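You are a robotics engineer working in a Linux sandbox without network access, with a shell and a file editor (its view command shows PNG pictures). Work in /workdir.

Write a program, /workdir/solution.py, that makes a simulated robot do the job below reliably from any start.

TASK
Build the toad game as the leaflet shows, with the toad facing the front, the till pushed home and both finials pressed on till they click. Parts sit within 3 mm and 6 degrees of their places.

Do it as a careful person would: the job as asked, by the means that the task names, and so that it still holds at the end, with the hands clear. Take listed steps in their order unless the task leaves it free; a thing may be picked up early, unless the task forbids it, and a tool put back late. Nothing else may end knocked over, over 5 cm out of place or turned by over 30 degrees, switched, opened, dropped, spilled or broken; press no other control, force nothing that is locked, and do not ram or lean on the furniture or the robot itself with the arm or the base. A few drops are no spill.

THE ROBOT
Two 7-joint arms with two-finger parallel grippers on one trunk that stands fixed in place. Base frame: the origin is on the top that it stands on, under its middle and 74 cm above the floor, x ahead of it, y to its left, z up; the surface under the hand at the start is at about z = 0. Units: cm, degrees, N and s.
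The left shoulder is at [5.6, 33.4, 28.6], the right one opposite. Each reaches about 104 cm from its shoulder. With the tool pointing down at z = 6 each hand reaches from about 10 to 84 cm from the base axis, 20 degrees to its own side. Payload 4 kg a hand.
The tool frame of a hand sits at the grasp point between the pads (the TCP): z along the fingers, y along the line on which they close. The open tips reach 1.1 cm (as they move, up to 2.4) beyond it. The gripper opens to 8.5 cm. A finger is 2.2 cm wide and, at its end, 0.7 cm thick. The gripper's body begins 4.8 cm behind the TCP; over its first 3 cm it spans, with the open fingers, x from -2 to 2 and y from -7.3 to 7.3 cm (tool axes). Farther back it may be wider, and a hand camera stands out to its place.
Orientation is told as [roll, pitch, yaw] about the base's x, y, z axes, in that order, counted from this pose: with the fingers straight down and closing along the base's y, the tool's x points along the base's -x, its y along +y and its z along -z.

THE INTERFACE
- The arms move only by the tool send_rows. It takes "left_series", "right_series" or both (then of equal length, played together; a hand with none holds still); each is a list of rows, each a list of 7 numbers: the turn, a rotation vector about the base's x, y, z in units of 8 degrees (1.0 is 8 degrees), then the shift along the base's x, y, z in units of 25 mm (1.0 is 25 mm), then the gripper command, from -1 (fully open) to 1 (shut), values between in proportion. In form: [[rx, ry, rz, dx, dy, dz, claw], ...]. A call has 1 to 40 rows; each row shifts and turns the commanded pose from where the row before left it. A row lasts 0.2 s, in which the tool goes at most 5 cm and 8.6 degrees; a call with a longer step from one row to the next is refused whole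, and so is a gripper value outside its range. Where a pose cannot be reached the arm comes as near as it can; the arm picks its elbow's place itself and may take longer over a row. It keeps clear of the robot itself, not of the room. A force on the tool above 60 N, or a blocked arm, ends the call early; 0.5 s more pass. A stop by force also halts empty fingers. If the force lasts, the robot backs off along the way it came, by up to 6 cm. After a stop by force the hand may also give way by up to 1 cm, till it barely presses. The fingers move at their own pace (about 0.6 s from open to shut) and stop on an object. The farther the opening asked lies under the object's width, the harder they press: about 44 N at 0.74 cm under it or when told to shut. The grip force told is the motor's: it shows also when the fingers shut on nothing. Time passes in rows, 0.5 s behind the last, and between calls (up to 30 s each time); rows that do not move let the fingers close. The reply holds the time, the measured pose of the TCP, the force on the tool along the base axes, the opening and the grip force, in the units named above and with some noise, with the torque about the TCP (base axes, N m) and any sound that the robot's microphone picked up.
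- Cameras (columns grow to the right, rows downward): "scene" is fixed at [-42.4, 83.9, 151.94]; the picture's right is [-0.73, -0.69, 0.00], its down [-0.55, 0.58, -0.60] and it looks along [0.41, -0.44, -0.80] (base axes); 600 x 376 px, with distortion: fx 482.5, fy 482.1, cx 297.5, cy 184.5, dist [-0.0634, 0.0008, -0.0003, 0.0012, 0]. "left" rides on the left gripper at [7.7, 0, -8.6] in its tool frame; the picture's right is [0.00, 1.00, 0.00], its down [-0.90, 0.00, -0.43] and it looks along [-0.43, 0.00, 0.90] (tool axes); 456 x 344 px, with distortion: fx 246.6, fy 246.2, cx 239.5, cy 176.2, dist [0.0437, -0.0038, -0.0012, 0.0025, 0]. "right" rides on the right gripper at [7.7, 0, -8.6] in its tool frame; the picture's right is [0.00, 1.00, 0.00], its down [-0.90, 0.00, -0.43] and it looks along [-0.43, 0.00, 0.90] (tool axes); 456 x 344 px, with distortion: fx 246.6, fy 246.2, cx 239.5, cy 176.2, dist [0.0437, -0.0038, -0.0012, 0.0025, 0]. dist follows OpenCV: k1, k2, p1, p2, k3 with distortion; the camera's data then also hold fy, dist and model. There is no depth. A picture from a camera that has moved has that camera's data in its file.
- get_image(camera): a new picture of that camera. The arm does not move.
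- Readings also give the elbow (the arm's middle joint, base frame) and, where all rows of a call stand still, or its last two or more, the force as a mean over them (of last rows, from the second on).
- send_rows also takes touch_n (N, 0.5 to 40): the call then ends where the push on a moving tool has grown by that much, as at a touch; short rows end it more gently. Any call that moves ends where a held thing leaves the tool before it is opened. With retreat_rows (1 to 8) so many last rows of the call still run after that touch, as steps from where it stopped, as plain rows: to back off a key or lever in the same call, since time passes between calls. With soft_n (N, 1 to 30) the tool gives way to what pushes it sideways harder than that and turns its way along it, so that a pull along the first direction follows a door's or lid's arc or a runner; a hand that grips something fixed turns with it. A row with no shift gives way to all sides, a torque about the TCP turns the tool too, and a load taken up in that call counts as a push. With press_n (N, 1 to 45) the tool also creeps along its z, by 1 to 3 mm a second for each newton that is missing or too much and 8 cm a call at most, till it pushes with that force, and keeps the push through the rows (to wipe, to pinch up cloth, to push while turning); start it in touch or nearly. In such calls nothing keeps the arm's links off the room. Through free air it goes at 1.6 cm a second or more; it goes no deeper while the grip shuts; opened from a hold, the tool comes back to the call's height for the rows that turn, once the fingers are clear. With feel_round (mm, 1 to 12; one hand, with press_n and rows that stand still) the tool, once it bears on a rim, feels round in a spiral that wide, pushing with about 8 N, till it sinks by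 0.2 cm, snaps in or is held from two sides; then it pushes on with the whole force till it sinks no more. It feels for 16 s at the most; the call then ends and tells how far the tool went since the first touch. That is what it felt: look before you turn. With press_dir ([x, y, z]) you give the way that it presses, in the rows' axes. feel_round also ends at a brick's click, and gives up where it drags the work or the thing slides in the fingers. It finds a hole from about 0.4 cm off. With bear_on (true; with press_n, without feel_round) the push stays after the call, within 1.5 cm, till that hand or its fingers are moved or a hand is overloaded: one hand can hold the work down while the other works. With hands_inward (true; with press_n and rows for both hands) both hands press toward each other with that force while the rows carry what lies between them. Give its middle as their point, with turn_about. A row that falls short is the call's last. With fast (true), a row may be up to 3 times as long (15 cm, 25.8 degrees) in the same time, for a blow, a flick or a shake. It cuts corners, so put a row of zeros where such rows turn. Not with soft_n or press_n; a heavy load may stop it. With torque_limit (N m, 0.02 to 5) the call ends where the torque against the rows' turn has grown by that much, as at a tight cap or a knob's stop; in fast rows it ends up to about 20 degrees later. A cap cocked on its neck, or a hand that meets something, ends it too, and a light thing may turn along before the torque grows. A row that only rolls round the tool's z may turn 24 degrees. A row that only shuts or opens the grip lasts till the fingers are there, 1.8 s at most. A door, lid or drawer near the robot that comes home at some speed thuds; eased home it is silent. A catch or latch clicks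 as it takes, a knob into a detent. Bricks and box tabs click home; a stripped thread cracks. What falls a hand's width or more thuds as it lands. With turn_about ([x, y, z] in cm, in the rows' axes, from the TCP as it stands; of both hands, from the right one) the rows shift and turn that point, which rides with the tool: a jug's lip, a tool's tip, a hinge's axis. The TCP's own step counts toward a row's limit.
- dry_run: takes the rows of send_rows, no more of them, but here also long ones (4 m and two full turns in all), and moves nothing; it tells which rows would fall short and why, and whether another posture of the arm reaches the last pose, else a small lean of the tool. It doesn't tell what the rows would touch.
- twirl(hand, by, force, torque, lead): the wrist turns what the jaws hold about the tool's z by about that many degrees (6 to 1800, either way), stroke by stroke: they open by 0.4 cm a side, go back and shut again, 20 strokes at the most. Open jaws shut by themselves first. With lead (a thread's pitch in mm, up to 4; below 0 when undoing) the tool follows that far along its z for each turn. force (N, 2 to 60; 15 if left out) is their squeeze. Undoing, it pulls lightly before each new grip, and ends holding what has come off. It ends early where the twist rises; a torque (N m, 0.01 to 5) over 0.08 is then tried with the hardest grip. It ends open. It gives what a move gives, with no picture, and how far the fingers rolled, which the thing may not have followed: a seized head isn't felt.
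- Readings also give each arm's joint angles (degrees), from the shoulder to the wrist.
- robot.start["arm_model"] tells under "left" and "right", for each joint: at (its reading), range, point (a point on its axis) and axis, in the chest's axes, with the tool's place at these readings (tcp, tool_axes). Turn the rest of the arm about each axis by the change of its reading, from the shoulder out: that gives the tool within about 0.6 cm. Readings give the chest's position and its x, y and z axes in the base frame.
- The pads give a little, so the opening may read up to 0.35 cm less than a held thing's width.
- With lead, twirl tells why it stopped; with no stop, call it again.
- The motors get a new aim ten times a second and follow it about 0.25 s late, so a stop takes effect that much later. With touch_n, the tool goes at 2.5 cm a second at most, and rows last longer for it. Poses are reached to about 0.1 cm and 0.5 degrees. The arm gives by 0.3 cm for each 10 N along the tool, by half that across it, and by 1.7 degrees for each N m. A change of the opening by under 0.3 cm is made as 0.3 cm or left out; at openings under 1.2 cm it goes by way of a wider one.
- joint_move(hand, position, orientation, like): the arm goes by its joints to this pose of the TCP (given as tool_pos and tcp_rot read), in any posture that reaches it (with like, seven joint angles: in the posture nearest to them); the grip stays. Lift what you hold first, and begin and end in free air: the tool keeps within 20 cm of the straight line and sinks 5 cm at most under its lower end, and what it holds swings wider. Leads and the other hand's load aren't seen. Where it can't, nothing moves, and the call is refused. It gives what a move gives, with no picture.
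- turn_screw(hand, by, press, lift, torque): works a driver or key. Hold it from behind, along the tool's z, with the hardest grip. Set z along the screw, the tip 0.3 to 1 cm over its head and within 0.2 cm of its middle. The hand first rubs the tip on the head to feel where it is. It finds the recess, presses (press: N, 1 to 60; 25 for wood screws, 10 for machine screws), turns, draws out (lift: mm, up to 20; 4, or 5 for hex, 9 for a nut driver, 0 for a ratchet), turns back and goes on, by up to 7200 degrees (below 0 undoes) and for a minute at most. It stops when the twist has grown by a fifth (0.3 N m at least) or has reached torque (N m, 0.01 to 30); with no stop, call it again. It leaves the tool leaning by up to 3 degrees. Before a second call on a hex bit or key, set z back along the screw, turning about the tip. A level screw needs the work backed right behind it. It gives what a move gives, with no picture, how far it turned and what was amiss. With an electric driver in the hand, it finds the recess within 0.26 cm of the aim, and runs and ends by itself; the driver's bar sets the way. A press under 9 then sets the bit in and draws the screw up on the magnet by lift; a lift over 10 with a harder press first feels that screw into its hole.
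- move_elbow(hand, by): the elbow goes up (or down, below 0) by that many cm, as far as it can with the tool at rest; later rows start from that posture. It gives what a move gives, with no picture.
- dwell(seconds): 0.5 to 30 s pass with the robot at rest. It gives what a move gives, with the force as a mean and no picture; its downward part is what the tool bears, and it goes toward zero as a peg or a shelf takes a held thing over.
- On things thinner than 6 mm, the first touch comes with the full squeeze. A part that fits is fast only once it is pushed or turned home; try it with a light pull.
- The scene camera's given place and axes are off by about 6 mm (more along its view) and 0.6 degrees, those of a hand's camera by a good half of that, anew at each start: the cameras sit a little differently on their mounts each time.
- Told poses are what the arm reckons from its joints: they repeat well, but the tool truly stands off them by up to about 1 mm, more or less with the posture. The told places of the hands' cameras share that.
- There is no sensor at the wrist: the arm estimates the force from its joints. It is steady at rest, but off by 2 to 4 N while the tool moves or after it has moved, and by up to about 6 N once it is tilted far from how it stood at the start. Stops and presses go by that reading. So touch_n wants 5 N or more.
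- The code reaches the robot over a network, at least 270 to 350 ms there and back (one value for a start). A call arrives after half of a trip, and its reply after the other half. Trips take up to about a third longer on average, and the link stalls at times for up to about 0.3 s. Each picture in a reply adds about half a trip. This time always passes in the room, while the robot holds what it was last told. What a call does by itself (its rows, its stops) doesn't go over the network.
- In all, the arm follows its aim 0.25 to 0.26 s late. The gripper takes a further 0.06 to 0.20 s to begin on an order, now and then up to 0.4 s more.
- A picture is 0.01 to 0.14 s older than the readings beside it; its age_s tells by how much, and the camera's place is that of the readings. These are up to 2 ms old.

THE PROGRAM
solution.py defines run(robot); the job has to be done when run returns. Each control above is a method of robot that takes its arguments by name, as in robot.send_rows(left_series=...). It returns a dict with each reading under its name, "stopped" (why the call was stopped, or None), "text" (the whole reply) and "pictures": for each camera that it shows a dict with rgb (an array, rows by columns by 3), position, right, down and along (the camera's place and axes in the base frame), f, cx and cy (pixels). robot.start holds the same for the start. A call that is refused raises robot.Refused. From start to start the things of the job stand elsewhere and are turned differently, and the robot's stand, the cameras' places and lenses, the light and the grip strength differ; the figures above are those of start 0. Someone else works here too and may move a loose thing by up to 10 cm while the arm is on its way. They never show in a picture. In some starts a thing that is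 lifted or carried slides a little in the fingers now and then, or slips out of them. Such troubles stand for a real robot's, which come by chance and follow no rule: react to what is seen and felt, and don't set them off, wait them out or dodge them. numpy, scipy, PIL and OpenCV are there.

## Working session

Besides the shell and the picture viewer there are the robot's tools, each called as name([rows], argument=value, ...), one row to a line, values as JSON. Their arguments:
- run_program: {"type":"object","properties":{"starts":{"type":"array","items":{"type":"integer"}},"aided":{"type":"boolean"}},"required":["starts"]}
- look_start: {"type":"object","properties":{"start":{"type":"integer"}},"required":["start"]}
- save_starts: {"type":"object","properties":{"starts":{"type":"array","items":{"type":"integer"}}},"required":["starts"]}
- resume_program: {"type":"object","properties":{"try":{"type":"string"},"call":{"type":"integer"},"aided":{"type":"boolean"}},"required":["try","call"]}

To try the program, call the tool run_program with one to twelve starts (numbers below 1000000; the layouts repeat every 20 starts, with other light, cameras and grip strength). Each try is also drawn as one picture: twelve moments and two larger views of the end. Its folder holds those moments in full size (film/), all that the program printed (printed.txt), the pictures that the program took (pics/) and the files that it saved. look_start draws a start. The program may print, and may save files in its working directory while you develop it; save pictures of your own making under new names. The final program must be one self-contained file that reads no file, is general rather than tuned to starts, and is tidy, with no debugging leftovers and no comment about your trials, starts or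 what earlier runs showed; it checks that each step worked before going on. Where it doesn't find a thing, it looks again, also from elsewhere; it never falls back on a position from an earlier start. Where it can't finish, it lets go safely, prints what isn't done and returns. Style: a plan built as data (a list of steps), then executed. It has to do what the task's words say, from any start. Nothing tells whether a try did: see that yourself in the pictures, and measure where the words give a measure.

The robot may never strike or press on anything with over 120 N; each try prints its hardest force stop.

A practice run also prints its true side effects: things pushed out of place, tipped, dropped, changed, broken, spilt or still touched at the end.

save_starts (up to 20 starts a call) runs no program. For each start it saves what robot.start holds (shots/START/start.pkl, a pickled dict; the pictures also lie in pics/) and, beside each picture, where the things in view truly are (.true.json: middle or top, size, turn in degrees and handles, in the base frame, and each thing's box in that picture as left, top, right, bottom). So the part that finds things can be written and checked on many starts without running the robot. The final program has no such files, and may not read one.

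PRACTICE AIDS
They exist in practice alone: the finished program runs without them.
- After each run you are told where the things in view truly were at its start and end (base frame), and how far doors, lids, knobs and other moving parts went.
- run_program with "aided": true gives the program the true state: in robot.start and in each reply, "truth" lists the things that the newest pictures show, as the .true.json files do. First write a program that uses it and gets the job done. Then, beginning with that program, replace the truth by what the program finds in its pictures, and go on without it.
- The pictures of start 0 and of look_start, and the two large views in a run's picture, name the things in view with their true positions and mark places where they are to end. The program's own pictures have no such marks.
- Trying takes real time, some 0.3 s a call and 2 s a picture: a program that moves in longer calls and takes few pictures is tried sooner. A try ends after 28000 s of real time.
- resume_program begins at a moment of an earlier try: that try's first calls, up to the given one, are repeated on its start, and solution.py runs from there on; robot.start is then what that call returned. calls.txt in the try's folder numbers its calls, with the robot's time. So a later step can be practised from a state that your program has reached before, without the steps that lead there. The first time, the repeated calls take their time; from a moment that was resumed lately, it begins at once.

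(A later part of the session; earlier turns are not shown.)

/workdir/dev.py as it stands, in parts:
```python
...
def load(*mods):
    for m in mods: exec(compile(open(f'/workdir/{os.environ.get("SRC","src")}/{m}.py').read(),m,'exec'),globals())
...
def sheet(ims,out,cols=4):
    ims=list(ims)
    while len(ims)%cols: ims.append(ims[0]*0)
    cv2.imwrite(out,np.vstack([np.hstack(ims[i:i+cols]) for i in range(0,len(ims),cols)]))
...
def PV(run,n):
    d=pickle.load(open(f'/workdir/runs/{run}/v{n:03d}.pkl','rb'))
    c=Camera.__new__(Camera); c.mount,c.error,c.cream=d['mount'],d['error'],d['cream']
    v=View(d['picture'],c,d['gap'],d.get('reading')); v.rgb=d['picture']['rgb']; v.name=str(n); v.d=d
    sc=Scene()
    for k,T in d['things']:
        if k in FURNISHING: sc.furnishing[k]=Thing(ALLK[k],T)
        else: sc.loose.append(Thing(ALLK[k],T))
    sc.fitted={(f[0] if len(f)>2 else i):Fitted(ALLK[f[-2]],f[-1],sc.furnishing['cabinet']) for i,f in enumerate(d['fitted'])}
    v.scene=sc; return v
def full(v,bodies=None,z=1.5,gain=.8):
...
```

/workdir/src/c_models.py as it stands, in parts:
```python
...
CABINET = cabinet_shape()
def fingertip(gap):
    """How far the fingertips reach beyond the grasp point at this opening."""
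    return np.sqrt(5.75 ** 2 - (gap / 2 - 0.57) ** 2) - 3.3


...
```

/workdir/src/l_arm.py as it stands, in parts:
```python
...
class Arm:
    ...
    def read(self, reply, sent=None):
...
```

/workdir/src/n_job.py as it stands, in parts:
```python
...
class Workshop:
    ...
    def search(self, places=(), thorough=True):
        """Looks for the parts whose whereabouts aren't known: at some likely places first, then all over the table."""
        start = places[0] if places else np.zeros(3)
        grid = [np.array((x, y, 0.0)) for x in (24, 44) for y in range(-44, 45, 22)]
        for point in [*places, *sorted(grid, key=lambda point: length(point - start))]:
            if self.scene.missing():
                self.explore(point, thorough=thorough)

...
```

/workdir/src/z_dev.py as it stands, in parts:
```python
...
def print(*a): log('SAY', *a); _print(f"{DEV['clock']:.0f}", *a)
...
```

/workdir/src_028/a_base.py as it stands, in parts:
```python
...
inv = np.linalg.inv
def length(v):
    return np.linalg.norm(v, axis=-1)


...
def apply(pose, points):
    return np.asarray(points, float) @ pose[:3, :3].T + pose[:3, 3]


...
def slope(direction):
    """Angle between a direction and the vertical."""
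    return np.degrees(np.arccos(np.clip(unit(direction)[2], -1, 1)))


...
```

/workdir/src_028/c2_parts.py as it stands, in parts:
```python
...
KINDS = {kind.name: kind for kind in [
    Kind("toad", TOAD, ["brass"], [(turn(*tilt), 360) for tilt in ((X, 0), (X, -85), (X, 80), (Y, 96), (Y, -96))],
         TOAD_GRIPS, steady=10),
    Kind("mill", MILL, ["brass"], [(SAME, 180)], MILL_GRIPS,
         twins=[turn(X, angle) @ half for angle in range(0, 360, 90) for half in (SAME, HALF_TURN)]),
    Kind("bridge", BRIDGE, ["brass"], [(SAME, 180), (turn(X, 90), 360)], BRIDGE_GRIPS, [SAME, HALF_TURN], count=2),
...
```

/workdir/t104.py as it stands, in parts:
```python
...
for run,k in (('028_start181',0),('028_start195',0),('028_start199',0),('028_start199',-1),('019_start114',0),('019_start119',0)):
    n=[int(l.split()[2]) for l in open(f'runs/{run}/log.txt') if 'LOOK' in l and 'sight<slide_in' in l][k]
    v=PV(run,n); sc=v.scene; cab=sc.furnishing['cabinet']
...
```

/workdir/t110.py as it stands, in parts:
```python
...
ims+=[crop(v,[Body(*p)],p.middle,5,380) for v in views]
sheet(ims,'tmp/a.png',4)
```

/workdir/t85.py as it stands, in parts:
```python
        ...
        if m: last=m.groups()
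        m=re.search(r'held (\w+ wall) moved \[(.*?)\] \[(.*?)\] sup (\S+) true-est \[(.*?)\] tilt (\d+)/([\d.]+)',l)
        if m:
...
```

```bash
cd /workdir && sed -n 217,233p runs/029_start182/log.txt | cut -c1-220; cat src/c2_parts.py; grep -n "SAY\|PICK\|FOUND\|DROP" runs/029_start189/log.txt | cut -c1-220
```

```text
301#138    salvage DROP salvage ('right', np.float64(8.0)) (8.7s)
301#138 PICK bridge right g [] 4.122115729227561 rough cost 8.0 open 5.7 [10.6 11.0 0.7] level lean 0
317#139 r transit<dev_transit 26 [10.69 11.22 20.00] e [-0.05 0.00 0.00] 0.4 F [0 0 -1] g 8.51 q [99 25 22 97 -10 60 -74] 
318#140 r transit<dev_transit 3 [10.64 11.23 10.72] e [-0.00 -0.01 0.03] 0.3 F [1 -3 1] g 8.51 q [96 33 19 104 -14 45 -71] 
318#141 LOOK 30 r pick_up<dev_pick 
318#141    measure bridge refine<confirm [0.07 -0.24 0.00 0.00 0.00 -1.64 0.00 0.00] sup 0.66
320#142 r set_fingers<pick_up 1 [10.63 11.24 10.79] e [0.01 -0.01 -0.05] 0.4 F [1 -3 1] g 5.74 
322#143 r close_in<pick_up 5 [10.72 10.95 3.91] e [-0.01 0.03 0.07] 0.6 F [-1 -1 -1] g 5.74 
324#144 r close_in<pick_up 2 [10.75 10.98 4.00] e [-0.04 -0.00 -0.02] 0.5 F [0 -0 -0] g 5.74 
325#145 r close_in<pick_up 2 [10.73 11.01 3.99] e [-0.02 -0.03 -0.01] 0.5 F [1 -0 -0] g 5.74 
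326#146 r close_in<pick_up 2 [10.74 11.00 3.96] e [-0.03 -0.02 0.02] 0.5 F [0 -1 0] g 5.74 
327#147 r feel<pick_up 3 [10.79 11.00 2.74] e [-0.08 -0.02 0.01] 0.5 F [-1 -1 1] g 5.74 
329#148 r set_fingers<pick_up 1 [10.76 10.97 2.73] e [-0.01 0.02 0.02] 0.5 F [-1 -1 0] g 1.0 
331#149 r set_fingers<pick_up 1 [10.75 10.98 2.73] e [0.01 -0.00 0.01] 0.5 F [-1 -0 -0] g 5.77 
332#150 r pick_up<dev_pick 3 [10.68 11.00 10.81] e [0.07 -0.02 -0.08] 0.5 F [0 -2 -2] g 5.77 
332#150 SAY right bridge: the fingers didn't get hold of the bridge
336#151 r transit<dev_transit 9 [21.97 10.83 25.00] e [0.03 -0.05 0.00] 0.6 F [-0 -3 -2] g 8.51 q [86 25 25 87 -11 70 -60] 
def toad_shape():
    head = apply(shift(0, -0.7, 4.6) @ turn(X, -25), ball((0, 0, 0), (1.3, 1.3, 0.5)))
    return Shape(0.2, brass=[box((-1.8, 1.8), (-1.8, 1.8), (0, 1.4)), ball((0, 0.55, 2.7), (1.5, 1.5, 1.25)),
                             ball((0, -0.95, 3.35), (1.4, 1.35, 0.33)), head,
                             *both_sides(ball((0.82, -0.1, 5.05), 0.32), ball((1.35, 0.8, 2), (0.45, 1, 0.58)),
                                         rod((1.3, -1.3, 1.4), (1.1, -0.8, 3), 0.28, 6))],
                 grey=[ball((0, -0.6, 3.9), (1.1, 1.1, 0.5))])


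def mill_shape():
    blade = box((-1.68, 1.68), (-1.45, 1.45), (-0.1, 0.1))
    return Shape(0.2, brass=[rod((-2.7, 0, 0), (2.7, 0, 0), 0.23), apply(turn(X, 45), blade),
                             apply(turn(X, -45), blade)])


def bridge_shape():
    spokes = [np.array([np.cos(a), np.sin(a)]) for a in np.radians(np.arange(0, 181, 30))]
    arch = [slab([radius * spoke + (0, 1.7) for spoke in pair for radius in (1.5, 2.1)], 0.7)
            for pair in zip(spokes, spokes[1:])]
    return Shape(0.2, brass=both_sides(box((1.5, 2.1), (-0.7, 0.7), (0, 1.7))) + arch)


def finial_shape():
    return Shape(0.2, brass=[lathe([(1.2, 0), (1.2, 1.1)], 24), lathe([(0.55, 1.1), (0.55, 1.8)], 12),
                             ball((0, 0, 2.35), 0.9, 20)])


def till_shape():
    frame = [box((-5, 5), (0, 6), (0, 0.3)), box((-5, 5), (5.6, 6), (0.3, 2.3)), box((-5, 5), (0, 0.4), (0.3, 2.3)),
             *both_sides(box((4.6, 5), (0.4, 5.6), (0.3, 2.3)), box((1.5, 1.85), (0.4, 5.6), (0.3, 2.3)))]
    plate = [box((-5.6, 5.6), (-0.6, 0), zs) for zs in ((0, 2.29), (2.29, 3))]
    front = mark("red", [(-5.6, -0.6, 0), (5.6, -0.6, 0), (5.6, -0.6, 3), (-5.6, -0.6, 3)])
    return Shape(0.3, [front], wood=frame, red=plate, brass=[box((-0.8, 0.8), (-2.6, -0.6), (0.9, 2.1))])


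def back_wall_shape():
    top = [(x, 8.3 - 0.65 * (x / 9.4) ** 2) for x in np.linspace(-9.4, 9.4, 9)]
    return Shape(0.4, red=[slab(top + [(9.4, 0), (-9.4, 0)], 0.4)])


def side_wall_shape():
    return Shape(0.4, red=[slab([(-7.4, 0), (7.4, 0), (7.4, 7.6), (5, 7.6), (-7.4, 2.85)], 0.4)])


TOAD, MILL, BRIDGE, FINIAL, TILL = toad_shape(), mill_shape(), bridge_shape(), finial_shape(), till_shape()
WALLS = BACK_WALL, SIDE_WALL = back_wall_shape(), side_wall_shape()
BOARD = Shape(0.6, tray=[box((-10, 10), (-11.5, 11.5), (0, 0.8)), box((-10, 10), (10.85, 11.5), (0.8, 2)),
                         *[rod((x, 8.5, 0.8), (x, 8.5, 1.5), 0.25, 6) for x in (2.5, 7)]])
RACK = Shape(0.6, tray=[box((-11, 11), (-8.5, 8.5), (0, 0.8)),
                        *both_sides(*[box((3.2, 5.8), (y + 0.45 * side, y + 0.9 * side), (0.8, 2.2))
                                      for y in (-5.5, 0, 5.5) for side in (-1, 1)])])
LEAFLET = Shape(1.5, paper=[apply(turn(Z, 90), slab([(-9.65, 0), (9.65, 26.5), (9.65, 0)], 21))])
STAND = Shape(1.5, black=[lathe([(4.5, 0), (4.5, 8)]), box((-9, 5), (-2.6, 2.6), (6, 9)),
                          rod((0, 0, 8), (-5, 0, 60), 2.5),
                          *[lathe([(5.6, 0), (5.6, 35)]) + (6, y, 0) for y in (-33, 33)]])


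def resting(shape, rotation):
    """The pose in which a shape, so turned, stands on z = 0 with its middle over the origin."""
    middle = apply(rotation, shape.middle)
    return shift(-middle[0], -middle[1], -apply(rotation, shape.corners)[:, 2].min()) @ rotation


# A rough grip serves to set a part down or to hand it over, never to bring it into its seat.
Grip = namedtuple("Grip", "tool width effort rough")


def grips(pinch, across, width, bite, leans=(0,), rolls=(0, 180), effort=0.0, rough=False):
    """Tool poses in a part's frame. The pads close on the pinch point; their tips pass it by the bite."""
    tools = [shift(pinch) @ turn(across, lean) @ align(Y, across) @ DOWN @ turn(Z, roll)
             for lean in leans for roll in rolls]
    return [Grip(tool @ shift(0, 0, bite - fingertip(width)), width, effort, rough) for tool in tools]


def rough_grips(pinch, across, width, bite, leans, effort=1.0):
    return grips(pinch, across, width, bite, leans, effort=effort, rough=True)


def wall_grips(shape, x, z):
    """Grips by the faces: off the middle, so that the hand's camera sees the nearer end; and rough ones all round."""
    found = grips((x, 0, z), Y, 0.8, 1.2, rolls=[180]) + grips((x, 0, z + 0.8), Y, 0.8, 1.2, rolls=[180], effort=1)
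    for lean in range(0, 360, 45):
        outside = shape.middle + 20 * turn(Y, lean)[:3, 2]
        depth = 20 * shape.entry(outside, shape.middle[None])[0][0] + 1.2
        found += rough_grips(outside - depth * turn(Y, lean)[:3, 2], Y, 0.8, 0.8, [lean], 2)
    return found


STEEP = [lean for lean in range(-165, 181, 15) if abs(lean) > 15]
TOAD_GRIPS = [
    *grips((0, 0, 1.4), X, 3.6, 0.62, (0, -15, 15)),
    *rough_grips((0, 0, 1.4), X, 3.6, 0.4, STEEP),
    *rough_grips((1.2, 0, 1.3), Y, 3.6, 0.45, (45, 90, 135)),
    *rough_grips((-1.2, 0, 1.3), Y, 3.6, 0.45, (-45, -90, -135))]
MILL_GRIPS = [
    *grips((0, 0, 0), X, 5.4, 0.85),
    *grips((0, 0, 0), X, 5.4, 0.6, (0, -15, 15), effort=0.5),
    *grips((0, 0, 0), Y, 2.2, 0.3, effort=2),
    *rough_grips((0, 0, 0), X, 5.4, 0.4, (30, 45, 60)),
    *rough_grips((0.6, 0, 0.4), Y, 2.2, 0.3, (45, 90))]
BRIDGE_GRIPS = [
    *grips((0, 0, 3.4), Y, 1.4, 1.2, (0, -15, 15)),
    *grips((0, 0, 3.4), Y, 1.4, 0.3, effort=1.5),
    *grips((0, 0, 1.3), X, 4.2, 0.4, (0, -15, 15), effort=2),
    *rough_grips((0, 0.45, 1.1), X, 4.2, 0.25, (-38, -45, -52, -135)),
    *rough_grips((0, 0, 1.1), X, 4.2, 0.5, (-90, 180)),
    *rough_grips((1.8, 0, 1.9), Y, 1.4, 0.6, (45, 90, 135)),
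    *rough_grips((0, 0, 1.9), Z, 3.8, 0.5, [180], effort=2)]
BACK_WALL_GRIPS = [
    *wall_grips(BACK_WALL, 3.8, 4),
    *rough_grips((8.3, 0, 3.96), Z, 7.92, 0.3, (0, 180))]
SIDE_WALL_GRIPS = [
    *wall_grips(SIDE_WALL, 1.6, 4),
    *rough_grips((-6.3, 0, 1.84), Z, 3.68, 0.3, (0, 180)),
    *rough_grips((6.2, 0, 3.8), Z, 7.6, 0.3, (0, 180))]
FINIAL_GRIPS = [
    *grips((0, 0, 0.65), X, 2.4, 0.45),
    *rough_grips((0, 0, 0.8), X, 2.4, 0.4, (-58, -65)),
    *rough_grips((0, 0, 0.8), X, 2.4, 0.4, (-30, -73, -100, -140), effort=3),
    *rough_grips((0, 0, 1.63), Z, 3.25, 0.3, [180], effort=3),
    *rough_grips((0, 1, 0.55), Z, 1.1, 0.2, [180], effort=3)]
TILL_GRIPS = [
    *grips((0, -2.3, 1.5), X, 1.6, 0.65, (0, -8, 12), rolls=[0]),
    *rough_grips((0, 3, 2), X, 3.7, 0.5, range(-30, 31, 15)),
    *rough_grips((0, -1.9, 1.5), X, 1.6, 0.4, (0, 45, 90, 135, 180), effort=2),
    *rough_grips((0, -1.9, 1.5), Z, 1.2, 0.4, (-45, 0, 45), effort=2),
    *rough_grips((3.4, 2.7, 1.3), Y, 6.6, 0.3, (0, 45, 90, 180), effort=3),
    *rough_grips((-3.4, 2.7, 1.3), Y, 6.6, 0.3, (0, -45, -90, 180), effort=3)]


@dataclass(eq=False)
class Kind:
    name: str
    shape: Shape
    colours: list                       # the colours by which it is found
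    rests: tuple = ((SAME, 360),)       # the ways it can lie, upright first, each with its range of headings
    grips: tuple = ()
    twins: tuple = (SAME,)              # the turns that leave it the same
    count: int = 1
    steady: float = 0                   # the tilt from which it rocks back upright
    tops: tuple = ()                    # where it is pressed down, each with how far its height there may be off


TRAYS, FACING_READER = ("board", "rack"), turn(Z, -95)
FURNISHING = {kind.name: kind for kind in [
    Kind("cabinet", CABINET, ["cream", "dark", "green"]), Kind("board", BOARD, ["tray"], [(SAME, 180)]),
    Kind("rack", RACK, ["tray"], [(SAME, 180)]), Kind("leaflet", LEAFLET, ["paper"], [(FACING_READER, 20)])]}
KINDS = {kind.name: kind for kind in [
    Kind("toad", TOAD, ["brass"], [(turn(*tilt), 360) for tilt in ((X, 0), (X, -85), (X, 80), (Y, 96), (Y, -96))],
         TOAD_GRIPS, steady=10),
    Kind("mill", MILL, ["brass"], [(SAME, 180)], MILL_GRIPS,
         twins=[turn(X, angle) @ half for angle in range(0, 360, 90) for half in (SAME, HALF_TURN)]),
    Kind("bridge", BRIDGE, ["brass"], [(SAME, 180), (turn(X, 90), 360)], BRIDGE_GRIPS, [SAME, HALF_TURN], count=2),
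    Kind("back wall", BACK_WALL, ["red"], [(SAME, 180), (turn(X, 90), 360)], BACK_WALL_GRIPS, [SAME, HALF_TURN],
         tops=[((0, 0, 8.3), 0.3)]),
    Kind("side wall", SIDE_WALL, ["red"], [(turn(X, tilt), 360) for tilt in (0, 90, -90)], SIDE_WALL_GRIPS, count=2,
         tops=[((5, 0, 7.6), 0.3), ((-2, 0, 4.92), 0.6)]),
    Kind("finial", FINIAL, ["brass"], [(SAME, 1), (turn(X, 101), 360)], FINIAL_GRIPS,
         twins=[turn(Z, angle) for angle in range(0, 360, 30)], count=2, steady=20, tops=[((0, 0, 3.25), 0.3)]),
    Kind("till", TILL, ["red", "brass"], [(turn(X, tilt), 360) for tilt in (0, -90, 173.5)], TILL_GRIPS)]}


# ---------------------------------------------------------------------------
# The plan, in the leaflet's order
# ---------------------------------------------------------------------------

# seat:   the part's place in the cabinet's frame
# insert: how the hand brings it there
# finish: what is left to do once the hand has let go
# gates:  where, counted from the seat, it enters a socket, a groove or an opening
# beside: a shift that sets a small part on the rim instead, to feel how deep it lies in the fingers
Step = namedtuple("Step", "name kind seat insert finish gates beside", defaults=[None])
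SOCKET, PIN, SIDE_GROOVES = [(0, 0, 0.6)], [(0, 0, 0.8)], [(0, -0.25, 8), (0, 0, 3)]
LENGTHWISE = turn(Z, 90)
PLAN = [
    Step("toad", KINDS["toad"], shift(0, 2.6, 6.4), "set in", "check facing", SOCKET, (0.6, 0.6, 0)),
    Step("mill", KINDS["mill"], shift(0, -4.6, 8.8), "set in", None, [(0, 0, 1.03)], (0, 0.58, 0)),
    Step("left bridge", KINDS["bridge"], shift(-6, -4.2, 6.4), "set in", None, SOCKET, (0, 0.6, 0)),
    Step("right bridge", KINDS["bridge"], shift(6, -4.2, 6.4), "set in", None, SOCKET, (0, 0.6, 0)),
    Step("back wall", KINDS["back wall"], shift(0, 7.9, DECK), "slide down", "press down", [(0, 0, 8)]),
    Step("left wall", KINDS["side wall"], shift(-9.9, 0, DECK) @ LENGTHWISE, "slide down", "press down", SIDE_GROOVES),
    Step("right wall", KINDS["side wall"], shift(9.9, 0, DECK) @ LENGTHWISE, "slide down", "press down", SIDE_GROOVES),
    Step("left finial", KINDS["finial"], shift(-9.9, 7.9, POST_TOP), "set in", "click on", PIN, (0, 0.6, 0)),
    Step("right finial", KINDS["finial"], shift(9.9, 7.9, POST_TOP), "set in", "click on", PIN, (0, 0.6, 0)),
    Step("till", KINDS["till"], shift(0, -9, 1.5), "slide in", "push home", [(0, -6, 0.2)])]
58:87#27 PICK toad right g [0] 3.6  cost 1.2 open 5.2 [31.2 -15.9 3.5] level lean 0
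108:164#61 PICK mill right g [0] 5.4  cost 1.0 open 7.0 [37.6 -16.0 1.9] level lean 0
147:220#92 PICK bridge right g [0] 1.4  cost 1.0 open 3.0 [33.4 -23.2 2.7] level lean 0
163:249#106 DROP side bridge [0.8 -12.1 4.2]
166:253#108 SAY left bridge: dev drop
180:273#116 FOUND bridge [35.7 -10.3 0.7] tilt 90 level true [([35.5, -10.3, 1.9], 106, 87.0)]
181:273#116 PICK bridge right g [0] 1.4  cost 1.1 open 3.0 [31.8 -28.4 2.7] level lean 0
217:324#143    salvage DROP salvage ('left', np.float64(17.1)) (18.4s)
218:324#143 PICK bridge left g [] 1.1717698043928877 rough cost 17.1 open 2.8 [35.7 -10.3 0.7] level lean 14
233:374#157 SAY right bridge: the fingers didn't get hold of the bridge
247:398#165 FOUND bridge [35.4 -10.4 0.7] tilt 90 level true [([35.3, -10.1, 1.4], 96, 80.0)]
248:398#165    salvage DROP salvage ('right', np.float64(9.6)) (9.2s)
249:398#165 PICK bridge right g [] 4.173691412397375 rough cost 9.6 open 5.8 [35.4 -10.4 0.7] level lean 42
264:448#179 SAY right bridge: the fingers didn't get hold of the bridge
282:468#187 FOUND bridge [33.7 -10.5 1.4] tilt 90  true [([33.7, -10.5, 1.4], 91, 109.0)]
283:468#187 FOUND finial [39.0 -32.1 1.9] tilt 101 level true [([38.6, -32.1, 1.9], 101, -11.0)]
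284:468#187 PICK bridge right g [32] 3.8 rough cost 7.6 open 4.4 [33.7 -10.5 1.4]  lean 21
298:515#199 SAY right bridge: the fingers didn't get hold of the bridge
312:535#207 FOUND bridge [32.4 -10.8 0.7] tilt 90 level true [([32.3, -10.8, 0.7], 90, 108.0)]
313:535#207    salvage DROP salvage ('left', np.float64(8.1)) (8.4s)
314:535#207 PICK bridge left g [] 4.134161006501653 rough cost 8.1 open 5.7 [32.4 -10.8 0.7] level lean 14
330:575#220 SAY right bridge: the fingers didn't get hold of the bridge
344:598#228 FOUND bridge [30.7 -10.9 0.7] tilt 90 level true [([30.6, -10.8, 0.7], 90, 104.0)]
345:598#228    salvage DROP salvage ('left', np.float64(13.9)) (14.0s)
346:598#228 PICK bridge left g [] 1.0168174909180578 rough cost 13.9 open 2.6 [30.7 -10.9 0.7] level lean 14
370:679#248 PICK bridge left g [18] 4.2 rough cost 5.4 open 5.8 [51.2 8.0 0.7] level lean 38
398:721#270 PICK bridge left g [19] 4.2 rough cost 5.2 open 5.8 [51.0 12.0 0.7] level lean 38
411:742#281 SAY right bridge: the fingers didn't get hold of the bridge
425:764#289 FOUND bridge [54.2 19.7 0.7] tilt 90 level true [([54.1, 19.9, 0.7], 90, 134.0)]
426:764#289 PICK bridge left g [19] 4.2 rough cost 5.3 open 5.8 [54.2 19.7 0.7] level lean 38
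453:814#310 PICK bridge left g [0] 1.4  cost 1.2 open 3.0 [51.0 12.0 1.9] level lean 0
528:933#366 PICK back wall left g [0] 0.8  cost 1.5 open 2.4 [29.0 34.4 5.0] level lean 0
576:1001#400 PICK side wall left g [0] 0.8  cost 1.4 open 2.4 [29.0 23.4 4.6] level lean 0
648:1100#454 PICK side wall left g [0] 0.8  cost 1.5 open 2.4 [29.0 28.9 4.6] level lean 0
718:1198#506    salvage DROP salvage ('right', np.float64(7.0)) (4.1s)
719:1198#506    salvage DROP salvage ('right', np.float64(9.3)) (3.2s)
720:1198#506 PICK finial right g [] 3.144768986071816 rough cost 7.0 open 4.7 [37.8 -30.7 1.9] level lean 28
726:1213#509 SAY left finial: a part isn't where it was seen
740:1231#517 FOUND finial [37.8 -29.4 1.9] tilt 101 level true [([37.8, -29.4, 1.9], 101, -87.0)]
741:1231#517 PICK finial right g [16] 1.1 rough cost 8.3 open 2.7 [39.0 -32.1 1.9] level lean 11
764:1280#534 PICK finial right g [5] 2.4 rough cost 4.8 open 4.0 [38.9 -40.1 1.1] level lean 36
791:1329#555 PICK finial right g [0] 2.4  cost 1.4 open 4.0 [39.6 -40.5 1.6] level lean 0
803:1355#565 DROP side finial [-6.7 -11.3 3.7]
806:1358#567 SAY left finial: dev drop
820:1378#575 FOUND finial [25.5 -10.3 1.6] tilt 0 level true [([25.4, -10.4, 1.6], 0, 128.0)]
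821:1378#575 PICK finial right g [10] 2.4 rough cost 7.1 open 3.4 [37.8 -29.4 1.9] level lean 1
848:1432#596 PICK finial right g [5] 2.4 rough cost 4.8 open 4.0 [39.0 -40.0 1.1] level lean 36
874:1480#616 PICK finial right g [0] 2.4  cost 1.4 open 4.0 [39.3 -40.3 1.6] level lean 0
925:1548#657    salvage DROP salvage ('left', np.float64(6.1)) (9.0s)
926:1548#657 PICK finial left g [] 1.805177152771158 rough cost 6.1 open 3.4 [25.5 -10.3 1.6] level lean 14
955:1606#680 PICK finial left g [1] 2.4  cost 1.0 open 4.0 [51.3 8.5 1.6] level lean 0
968:1631#691 DROP deck finial [-5.2 1.6 11.0]
971:1635#693 SAY right finial: dev drop
995:1665#705 FOUND finial [26.6 1.5 8.6] tilt 0 level true [([26.5, 1.6, 8.6], 0, -154.0)]
996:1665#705    salvage DROP salvage ('left', np.float64(4.4)) (5.4s)
997:1665#705 PICK finial left g [] 1.8058693853758374 rough cost 4.4 open 3.4 [26.6 1.5 8.6] level lean 0
1025:1720#727 PICK finial left g [0] 2.4  cost 1.0 open 4.0 [51.1 8.4 1.6] level lean 0
1078:1786#768 PICK till right g [5] 3.7 rough cost 5.0 open 5.3 [23.1 -22.0 2.3] level lean 15
1103:1833#788 PICK till right g [0] 1.6  cost 1.9 open 3.2 [51.0 8.3 1.5] level lean 0
1167:1926#832 SAY The toad game is built.
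```

```bash
cd /workdir && grep -n "SAY\|PICK\|FOUND\|DROP" runs/029_start186/log.txt | cut -c1-220 | tail -40; grep -n "try JM" -B3 -A3 runs/028_start194/log.txt | cut -c1-220 | head -60
```

```text
375:536#258 PICK side wall left g [0] 0.8  cost 1.2 open 2.4 [33.8 23.6 4.6] level lean 0
445:630#310 PICK side wall left g [0] 0.8  cost 1.2 open 2.4 [33.9 29.0 4.6] level lean 0
515:722#362 PICK finial right g [1] 2.4  cost 2.4 open 4.0 [43.8 -25.9 2.4] level lean 0
528:752#373 DROP side finial [11.9 10.8 4.7]
531:756#375 SAY left finial: dev drop
546:775#383 FOUND finial [21.3 -4.9 1.1] tilt 101 level true [([21.2, -4.9, 1.1], 101, 19.0)]
547:775#383 PICK finial right g [1] 2.4  cost 1.1 open 4.0 [43.3 -30.5 2.4] level lean 0
595:840#421 PICK finial left g [5] 2.4 rough cost 6.3 open 4.0 [21.3 -4.9 1.1] level lean 36
624:889#444 PICK finial left g [0] 2.4  cost 1.4 open 4.0 [38.8 -8.1 1.6] level lean 0
638:911#456 SAY right finial: the finial slipped out of the fingers
652:938#464 FOUND finial [38.8 -8.1 1.6] tilt 0 level true [([38.9, -8.3, 1.6], 0, 59.0)]
653:938#464 PICK finial left g [0] 2.4  cost 1.4 open 4.0 [38.8 -8.1 1.6] level lean 0
667:965#476 DROP deck finial [5.2 -0.2 11.6]
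670:969#478 SAY right finial: dev drop
695:1013#490 FOUND finial [26.7 4.3 7.9] tilt 80  true [([26.8, 4.3, 7.9], 84, -107.0)]
696:1013#490    salvage DROP salvage ('left', np.float64(16.2)) (21.7s)
697:1013#490 PICK finial left g [] 1.7821395351523428 rough cost 16.2 open 2.4 [26.7 4.3 7.9]  lean 46
709:1060#500 SAY right finial: the fingers didn't get hold of the finial
738:1104#515 FOUND finial [26.6 4.0 7.9] tilt 79  true [([26.7, 3.9, 7.9], 84, -128.0)]
739:1104#515    salvage DROP salvage None (24.7s)
740:1104#515    dragging DROP drag None 
741:1104#515 SAY right finial: the part can't be reached
770:1182#530 FOUND finial [26.6 4.0 7.8] tilt 80  true [([26.7, 3.9, 7.9], 84, -128.0)]
771:1182#530    salvage DROP salvage ('right', np.float64(13.8)) (17.6s)
772:1182#530 PICK finial right g [] 1.7058998897033995 rough cost 13.8 open 2.7 [26.6 4.0 7.8]  lean 24
785:1235#542 SAY right finial: the fingers didn't get hold of the finial
810:1262#554 FOUND finial [26.5 4.0 8.3] tilt 46  true [([26.4, 4.0, 8.3], 52, -115.0)]
811:1262#554    salvage DROP salvage ('right', np.float64(16.4)) (19.4s)
812:1262#554 PICK finial right g [] 1.6462539485090488 rough cost 16.4 open 1.9 [26.5 4.0 8.3]  lean 34
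826:1305#566 SAY right finial: the fingers didn't get hold of the finial
849:1334#578 FOUND finial [26.4 4.3 8.1] tilt 101 level true [([26.6, 3.9, 7.9], 83, -130.0)]
850:1334#578    salvage DROP salvage ('left', np.float64(17.1)) (19.6s)
851:1334#578 PICK finial left g [] 3.5249825032205013 rough cost 17.1 open 3.8 [26.4 4.3 8.1] level lean 46
863:1386#589 SAY right finial: the fingers didn't get hold of the finial
892:1433#604 FOUND finial [26.4 3.8 7.8] tilt 81  true [([26.5, 3.8, 7.9], 85, -138.0)]
893:1433#604 PICK finial left g [17] 1.1 rough cost 9.1 open 2.1 [26.4 3.8 7.8]  lean 22
919:1479#624 PICK finial right g [5] 2.4 rough cost 5.8 open 4.0 [38.9 -7.6 1.1] level lean 36
947:1529#646 PICK finial right g [1] 2.4  cost 1.1 open 4.0 [39.4 -8.4 1.6] level lean 0
1013:1613#698 PICK till right g [1] 1.6  cost 3.8 open 3.2 [29.2 -22.0 2.3] level lean 8
1116:1739#769 SAY The toad game is built.
1-1#1 r transit<dev_transit 3 [33.99 -21.98 42.05] e [0.01 -0.02 -0.05] 0.3 F [0 -1 0] g 8.51 q [119 -22 68 89 21 99 131] 
2:1#2 try JM right [34 -22 42]
3-8#2 JOINT_MOVE right [34 -22 42] [-9 -1 -30 87 -1 94 160]
4-9#3 r transit<dev_transit 1 [34.01 -21.93 41.92] e [-0.01 -0.07 0.08] 0.1 F [-0 -0 2] g 8.51 q [5 -1 -16 87 -0 94 159] 
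5-9#4 LOOK 1 r view<survey 
--
9-16#7 r transit<dev_transit 7 [33.06 -50.08 35.94] e [-0.06 0.08 0.06] 0.5 F [0 -0 1] g 8.51 q [79 -35 69 97 32 96 170] 
10-22#8 l transit<dev_transit 13 [31.10 2.34 29.03] e [-0.65 -5.74 -3.03] 16.3 F [0 2 1] g 8.51 q [175 -38 89 96 38 85 164]  left hand out of reach, approached as far as the arm can: row 11 (row 11: joint 1 at its end (1
11-24#9 l unwind<transit 2 [31.10 2.35 33.88] e [0.00 -0.01 0.12] 0.0 F [-0 2 1] g 8.51 q [175 -36 87 89 36 92 166] 
12:24#10 try JM left [30 -3 34]
13-33#10 JOINT_MOVE left [30 -3 34] [16 54 -106 78 56 110 165]
14-35#11 l transit<dev_transit 3 [30.49 -3.34 26.03] e [-0.04 -0.06 -0.03] 0.2 F [1 0 2] g 8.51 q [14 58 -101 89 58 99 162] 
15-35#12 LOOK 3 l view<views_round 
--
32-52#18    measure side wall refine<explore [-0.00 0.00 0.00 0.00 0.00 0.00 -0.18 0.00] sup 0.91
33-52#18    measure side wall refine<explore [0.00 -0.00 0.00 0.00 0.00 -0.00 -0.18 0.01] sup 0.85
34-68#19 l transit<dev_transit 7 [33.01 49.92 36.13] e [-0.01 0.08 -0.13] 0.4 F [0 1 -0] g 8.51 q [-17 0 16 96 -0 83 122] 
35:68#20 try JM right [31 -3 34]
36-76#20 JOINT_MOVE right [31 -3 34] [27 13 -30 88 6 81 33]
37-77#21 r transit<dev_transit 3 [30.67 -3.16 26.00] e [-0.05 0.03 0.00] 0.4 F [0 0 2] g 8.51 q [28 16 -28 99 8 67 31] 
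38-77#22 LOOK 7 r view<views_round 
--
153-221#94 r pick_up<dev_pick 4 [32.67 -28.24 12.97] e [0.04 0.00 -0.03] 0.1 F [1 -0 -1] g 1.4 
154-232#96 r transit<dev_transit 44 [36.27 13.95 24.03] e [0.09 -0.11 -0.03] 0.1 F [1 -2 -1] g 1.4 q [58 48 -42 75 68 96 176] 
155-234#97 r unwind<transit 3 [36.34 13.75 28.64] e [-0.02 0.15 5.36] 0.5 F [1 -1 -2] g 1.4 q [50 57 -74 71 87 117 175]  right hand out of reach, approached as far as the arm can: row 2 (row 2: joint 6, 7 at its end (1 i
156:234#98 try JM right [36 14 34]
157:234#99 try JM right [37 4 34]
158:234#100 try JM right [39 -6 37]
159:234#101 try JM right [40 -20 40]
160-236#102 r unwind<transit 2 [36.18 13.66 29.07] e [0.18 0.18 4.93] 0.5 F [1 -1 -3] g 1.4 q [50 57 -74 71 87 118 175]  right hand out of reach, approached as far as the arm can: row 1 (row 1: joint 6, 7 at its end (1 i
161-238#103 r transit<dev_transit 2 [36.26 13.85 23.97] e [0.10 -0.01 0.03] 0.6 F [0 -0 -0] g 1.4 q [52 55 -61 75 80 107 172] 
162-240#104 r transit<dev_transit 5 [36.32 13.86 6.74] e [0.04 -0.02 0.03] 0.5 F [1 -1 -1] g 1.4 q [54 68 -50 82 85 94 157] 
--
630-937#455 l pick_up<dev_pick 4 [16.35 5.50 11.81] e [-0.05 0.01 -0.05] 0.5 F [1 1 -2] g 1.85 
631-946#456 l transit<dev_transit 25 [47.33 8.08 23.92] e [-0.08 0.03 0.08] 0.4 F [-0 1 -1] g 1.85 q [-139 -36 -146 74 -27 87 152] 
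632-947#457 l unwind<transit 3 [47.31 8.09 34.00] e [-0.02 0.00 0.00] 0.6 F [1 1 -1] g 1.85 q [-141 -33 -146 60 -25 102 146] 
633:947#458 try JM left [47 8 34]
634:947#459 try JM left [45 12 34]
635:947#460 try JM left [43 15 37]
636:947#461 try JM left [40 20 40]
637-950#462 l transit<dev_transit 3 [47.20 8.14 24.00] e [0.05 -0.03 0.00] 0.5 F [0 2 -0] g 1.85 q [-139 -36 -146 75 -27 87 151] 
638-952#463 l transit<dev_transit 5 [47.33 8.12 8.33] e [-0.08 -0.01 0.02] 0.5 F [-0 2 -0] g 1.85 q [-140 -47 -149 87 -34 67 160] 
639-955#464 l feel<set_down 10 [47.25 8.11 4.21] e [0.00 -0.00 -0.68] 0.5 F [-1 2 0] g 1.85 TOUCH
--
641-957#466 l set_fingers<release 1 [47.25 8.11 4.21] e [0.01 0.01 0.00] 0.0 F [-0 2 -0] g 3.36 
642-959#467 l set_down<deliver 5 [47.26 8.09 11.28] e [-0.00 0.03 -0.07] 0.1 F [-0 1 -1] g 3.36 
643-961#468 l unwind<transit 7 [47.29 8.15 33.95] e [-0.03 -0.05 0.05] 0.1 F [0 0 -0] g 8.48 q [-141 -33 -146 60 -26 102 147] 
644:961#469 try JM left [47 8 34]
645-972#469 JOINT_MOVE left [47 8 34] [14 26 -29 70 12 87 -41]
646-973#470 l transit<dev_transit 3 [47.00 7.96 24.93] e [0.03 0.05 0.07] 0.1 F [-1 2 0] g 8.48 q [14 29 -28 83 14 72 -43] 
647-973#471 LOOK 75 l view<views_round 
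```

```bash
cd /workdir && cat dev.py | head -60; cat t111.py | head -40; cat src/c_models.py | sed -n 1,71p
```

```text
import os,pickle,glob,json,sys,time
def load(*mods):
    for m in mods: exec(compile(open(f'/workdir/{os.environ.get("SRC","src")}/{m}.py').read(),m,'exec'),globals())
load('a_base','b_shape','c_models','c2_parts','d_view','e_scene','k_kin','l_arm','m_plan')
def pose_of(d,side):
    T=shift(d[side+'_tool_pos']); T[:3,:3]=Rotation.from_euler('xyz',d[side+'_tcp_rot'],degrees=True).as_matrix(); return T@DOWN
CAMS={}
def VW(run,n,cal=None):
    d=pickle.load(open(f'{run}/{n}.pkl','rb')); side,p=list(d['pictures'].items())[0]
    st=int(run.split('start')[-1])
    if (st,side) not in CAMS:
        f=f'{run}/start.pkl' if os.path.exists(f'{run}/start.pkl') else f'/workdir/shots/{st}/start.pkl'
        s0=pickle.load(open(f,'rb')); CAMS[st,side]=Camera(s0['pictures'][side],pose_of(s0,side))
    if cal is not None: CAMS[st,side].error=cal
    v=View(p,CAMS[st,side],d['last'][side+'_finger_gap'] if 'last' in d else 8.5)
    v.rgb=p['rgb']; v.name=n; v.side=side; return v
def contour(shape,pose,v,outer=False):
    e=shape.edges; eye=apply(inv(pose),v.pose[:3,3]); r=unit(eye-e.points)
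    a=(r*e.first).sum(1); b=(r*e.second).sum(1); k=np.flatnonzero(a*b<0)
    k=k[shape.entry(eye,e.points[k])[0]>1-.05/length(eye-e.points[k])]
    return k
def crop(v,bodies,centre,half,size=400,gain=.8):
    uv=v.project(np.array(centre,float)); h=half*246/apply(inv(v.pose),centre)[2]
    z=size/2/h; M=np.array([[z,0,size/2-z*uv[0]],[0,z,size/2-z*uv[1]]])
    im=cv2.warpAffine(v.rgb,M,(size,size),flags=cv2.INTER_CUBIC)[...,::-1]
    im=np.ascontiguousarray((255*np.clip(im/max(1,np.percentile(im,99.8)),0,1)**gain).astype(np.uint8))
    for sh,T in bodies:
        for p in v.project(apply(T,sh.edges.points[contour(sh,T,v)]))@M[:,:2].T+M[:,2]:
            cv2.circle(im,tuple(np.int32(p*8)),9,(255,40,0),-1,cv2.LINE_AA,3)
    cv2.putText(im,getattr(v,'name',''),(3,12),0,.45,(0,255,255),1); return im
def sheet(ims,out,cols=4):
    ims=list(ims)
    while len(ims)%cols: ims.append(ims[0]*0)
    cv2.imwrite(out,np.vstack([np.hstack(ims[i:i+cols]) for i in range(0,len(ims),cols)]))
SH={'toad game cabinet':CABINET,'back wall':BACK_WALL,'side wall':SIDE_WALL,'brass toad':TOAD,'brass mill':MILL,'brass bridge':BRIDGE,'score till':TILL,'brass finial':FINIAL,'toad game leaflet':LEAFLET,'brass parts board':BOARD}
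def truth_bodies(things):
    out=[]
    for t in things:
        n=t['name']; sh=SH.get(n,RACK); R=turn(Z,t['yaw']+(90 if 'rack' in n else 0))
        if 'finial' in n and t['tilt']>30: R=None
        if R is None: out.append((n,None,shift(t['centre']))); continue
        out.append((n,sh,shift(t['centre'])@R@shift(-sh.middle)))
    return out
def layout(s):
    th=[]
    for f in sorted(glob.glob(f'/workdir/shots/{s%20}/pics/*.true.json')):
        for t in json.load(open(f))['things']:
            if not any(u['name']==t['name'] and u['centre']==t['centre'] for u in th): th.append(t)
    return th
COL=dict(table=(40,60,110),wood=(120,170,220),brass=(0,255,255),cream=(220,255,220),green=(0,170,0),red=(60,0,255),paper=(255,200,200))
def classes(v):
    return np.uint8(np.clip(sum(v.chance[c][...,None]*np.array(k) for c,k in COL.items())*(.5+.5*v.open[...,None]),0,255))
class Fake:
    def __init__(s,st): s.start=pickle.load(open(f'/workdir/shots/{st}/start.pkl','rb'))
def true_scene(s):
    sc=Scene()
    for t in layout(s):
        n=t['name']; R=turn(Z,t['yaw']+(90 if 'rack' in n else 0))
        k=[k for k in [*FURNISHING.values(),*KINDS.values()] if k.name in n.replace('toad game','').replace('wall board','')][0]
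        if 'finial' in n and t['tilt']>30: R=turn(Z,t['yaw']+90)@turn(X,t['tilt'])
from dev import *
def go(run,a):
    views=[PV(run,n) for n in range(a,a+4)]; sc=views[-1].scene
    point=np.mean([v.tool[:3,3] for v in views],0)*(1,1,0)
    cab=sc.furnishing['cabinet']
    pose,found=settle(cab,views,(0.3,0.3,0,0,0,1.5),sc.bodies(cab),(7,3,1.5))
    if found.support>.28: cab.pose=pose
    kind=[k for k in sc.missing()][0]
    spots=sc.spots(views,kind.colours[0],point)[:5]
    print('==',run,a,kind.name,[(t['centre'],t['tilt'],t['yaw']) for t in views[-1].d['truth'] if kind.name in t['name'].replace('toad game','')])
    gs=sorted(sc.guesses(resting_poses,[kind],views,spots[:2]),key=lambda g:-g.merit)[:3]
    def show(g,tag): print(tag,f'merit {g.merit:.2f} sup {g.support:.2f}',g.part.middle.round(2),round(heading(g.part.pose[:3,0])),round(slope(g.part.pose[:3,2])))
    rng=np.random.default_rng(0)
    for g in gs:
        show(g,'was'); t=time.process_time(); best=g
        for i in range(12):
            p=Thing(kind,nudged(best.part,rng.normal(size=6)*(.35,.35,0,0,0,12)))
            h=sc.guess(p,views)
            if h.merit>best.merit: best=h
        show(best,f'   now {time.process_time()-t:.1f}s')
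for c in [('028_start188',22),('028_start192',94),('028_start192',12),('028_start192',20),('028_start199',12),('028_start199',63),('017_start60',12),('028_start194',66),('028_start197',72)]: go(*c)
# ---------------------------------------------------------------------------
# The kit. Each thing's x runs to the right and its y to the back of the game.
# ---------------------------------------------------------------------------

DECK, POST_TOP = 7.0, 15.0
HOLES = [(x, y) for x in (-6, 6) for y in (4.6, 0.2, -4.2)] + [(0, -4.6)]
HOLE_RADIUS = 1.1
RECESSES = [(0, 2.6, 1.88, 1.88)] + [(x, -4.2, 0.38, 0.78) for x in (-7.8, -4.2, 4.2, 7.8)]


class Cabinet(Shape):
    def distance(self, points):
        """The round holes go right through the deck, and small parts may sink into them."""
        return np.maximum(super().distance(points), HOLE_RADIUS - length(points[:, None, :2] - HOLES).min(1))


def cabinet_shape():
    circle = lathe([(HOLE_RADIUS, DECK)], 20)
    square = np.array([(-1, -1, 0), (1, -1, 0), (1, 1, 0), (-1, 1, 0)])
    holes = ([mark("dark", circle + (x, y, 0)) for x, y in HOLES]
             + [mark("dark", square * (w, d, 0) + (x, y, DECK)) for x, y, w, d in RECESSES])
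    low, tall = (DECK, 10.0), (DECK, POST_TOP)
    posts = both_sides(
        box((8.8, 11), (-9, -7.48), low), box((8.8, 9.42), (-7.48, -6.8), low),
        box((10.38, 11), (-7.48, -6.8), low), box((9.48, 11), (7.48, 9), tall),
        box((8.8, 9.48), (8.38, 9), tall), box((8.8, 9.42), (6.8, 7.42), tall),
        box((10.38, 11), (6.8, 7.48), tall))
    fittings = both_sides(box((1.8, 2.2), (-5.4, -3.8), (DECK, 8.6)), box((1.8, 2.2), (-5.4, -4.95), (8.6, 9.6)),
                          box((1.8, 2.2), (-4.25, -3.8), (8.6, 9.6)), rod((9.9, 7.9, POST_TOP), (9.9, 7.9, 15.8), 0.3))
    return Cabinet(0.4, holes, cream=[box((-11, 11), (-9, 9), (6.2, DECK))], brass=fittings,
                   green=posts + [box((-11, 11), (-9, 9), (0, 6.2))])


CABINET = cabinet_shape()


def fingertip(gap):
    """How far the fingertips reach beyond the grasp point at this opening."""
    return np.sqrt(5.75 ** 2 - (gap / 2 - 0.57) ** 2) - 3.3


@lru_cache(None)
def gripper_shapes(gap):
    """The fingers and the rest of the hand, in the tool frame."""
    inner, tip = gap / 2, fingertip(gap)

    def link(start, end, width):
        ring = lathe([(0.65, 0)], 8)[:, :2]
        return apply(turn(Z, 90), slab(np.vstack([ring + start, ring + end]), width))

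    knuckle, heel = (inner + 0.75, tip - 4.4), (inner + 2.35, tip - 4.9)
    crank = (np.interp(gap, (0, 2.5, 8.5), (5.3, 5.75, 6.25)), np.interp(gap, (0, 2.5, 8.5), (-6.0, -6.7, -8.4)))
    finger = [box((-1.1, 1.1), (inner, inner + 0.7), (tip - 3.75, tip)),
              box((-0.8, 0.8), (inner + 0.6, inner + 1.3), (tip - 4.4, tip - 0.7))]
    links = [link(knuckle, (1.32, -7.6), 1.95), link(knuckle, heel, 1.4), link(heel, crank, 1.4),
             link(crank, (3.1, -8.3), 1.0)]
    rest = [apply(turn(Z, 90), slab([(-2, -4.7), (2, -4.7), (4.1, -8), (-4.1, -8), (3.7, -10), (-3.7, -10)], 1.6)),
            lathe([(3.8, -9.8), (3.8, -22)], 12), lathe([(4.7, -22), (4.7, -35)], 12),
            box((-5.6, -3.3), (-1.8, 1.8), (-11.7, -8.1)), box((3.5, 8.1), (-4.8, 4.8), (-16.5, -13.6)),
            slab([(6.4, -9.0), (8.8, -8.0), (9.8, -10.3), (7.4, -11.3), (3.5, -12.3), (3.5, -11.3)], 1.8)]

    def pair(solids):
        return [solid * (1, side, 1) for solid in solids for side in (-1, 1)]

    return Shape(0.35, black=pair(finger)), Shape(0.9, black=pair(links) + rest)


# The light flanks of the open fingers' pads, which face the hand's camera.
PADS = Shape(0.2, pad=[box((1.099, 1.1), (4.468 * side, 4.962 * side), (-2.575, 0.84)) for side in (-1, 1)])
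```

```bash
cd /workdir && cat > t112.py <<'EOF'
from dev import *
import re
ims=[]
for run in sys.argv[1:]:
    L=open(f'runs/{run}/log.txt').read().split('\n')
    for i,l in enumerate(L):
        if ' PICK ' in l and 'g []' in l:
            name=l.split('PICK ')[1].split(' left')[0].split(' right')[0]; w=float(l.split('g [] ')[1].split()[0])
            n=None; gap=None; ok=True
            for m in L[i+1:i+25]:
                if ' PICK ' in m: break
                if 'LOOK' in m and n is None: n=int(m.split('LOOK ')[1].split()[0])
                if 'feel<pick_up' in m and gap is None: pos=np.array(re.search(r'\[(.*?)\]',m)[1].split(),float); gap=0
                elif 'set_fingers<pick_up' in m and gap==0: gap=float(m.split(' g ')[1].split()[0])
                if "didn't get hold" in m: ok=False
            if gap is None: continue
            d=pickle.load(open(f'runs/{run}/v{n:03d}.pkl','rb')); T=d['reading'].copy(); T[:3,3]=pos
            sh=KINDS[name].shape
            P=min([p for k,p in d['things'] if k==name],key=lambda p:length(p[:3,3]-pos))
            C=[p for k,p in d['things'] if k=='cabinet'][0]
            im=np.full((300,300,3),255,np.uint8); px=lambda p:tuple(np.int32((150+30*p[1],150+30*p[0])))
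            for p in apply(inv(T)@C,CABINET.skin):
                if p[2]>-1: cv2.circle(im,px(p),1,(0,160,0),-1)
            for p in apply(inv(T)@P,sh.skin): cv2.circle(im,px(p),1,(0,120,200) if p[2]<fingertip(w) else (200,200,200),-1)
            for s in(-1,1): cv2.rectangle(im,px((-1.1,s*w/2)),px((1.1,s*(w/2+.7))),(0,0,0),1)
            cv2.putText(im,f'{run[-3:]} {name} w{w:.1f} g{gap} {"OK" if ok else "MISS"} l{slope(-T[:3,2]):.0f}',(3,12),0,.45,(255,0,0) if ok else (0,0,255),1); ims.append(im)
sheet(ims,'tmp/a.png',6); print(len(ims))
EOF
python t112.py $(cd runs; ls -d 029_start*)
```

```text
26
```

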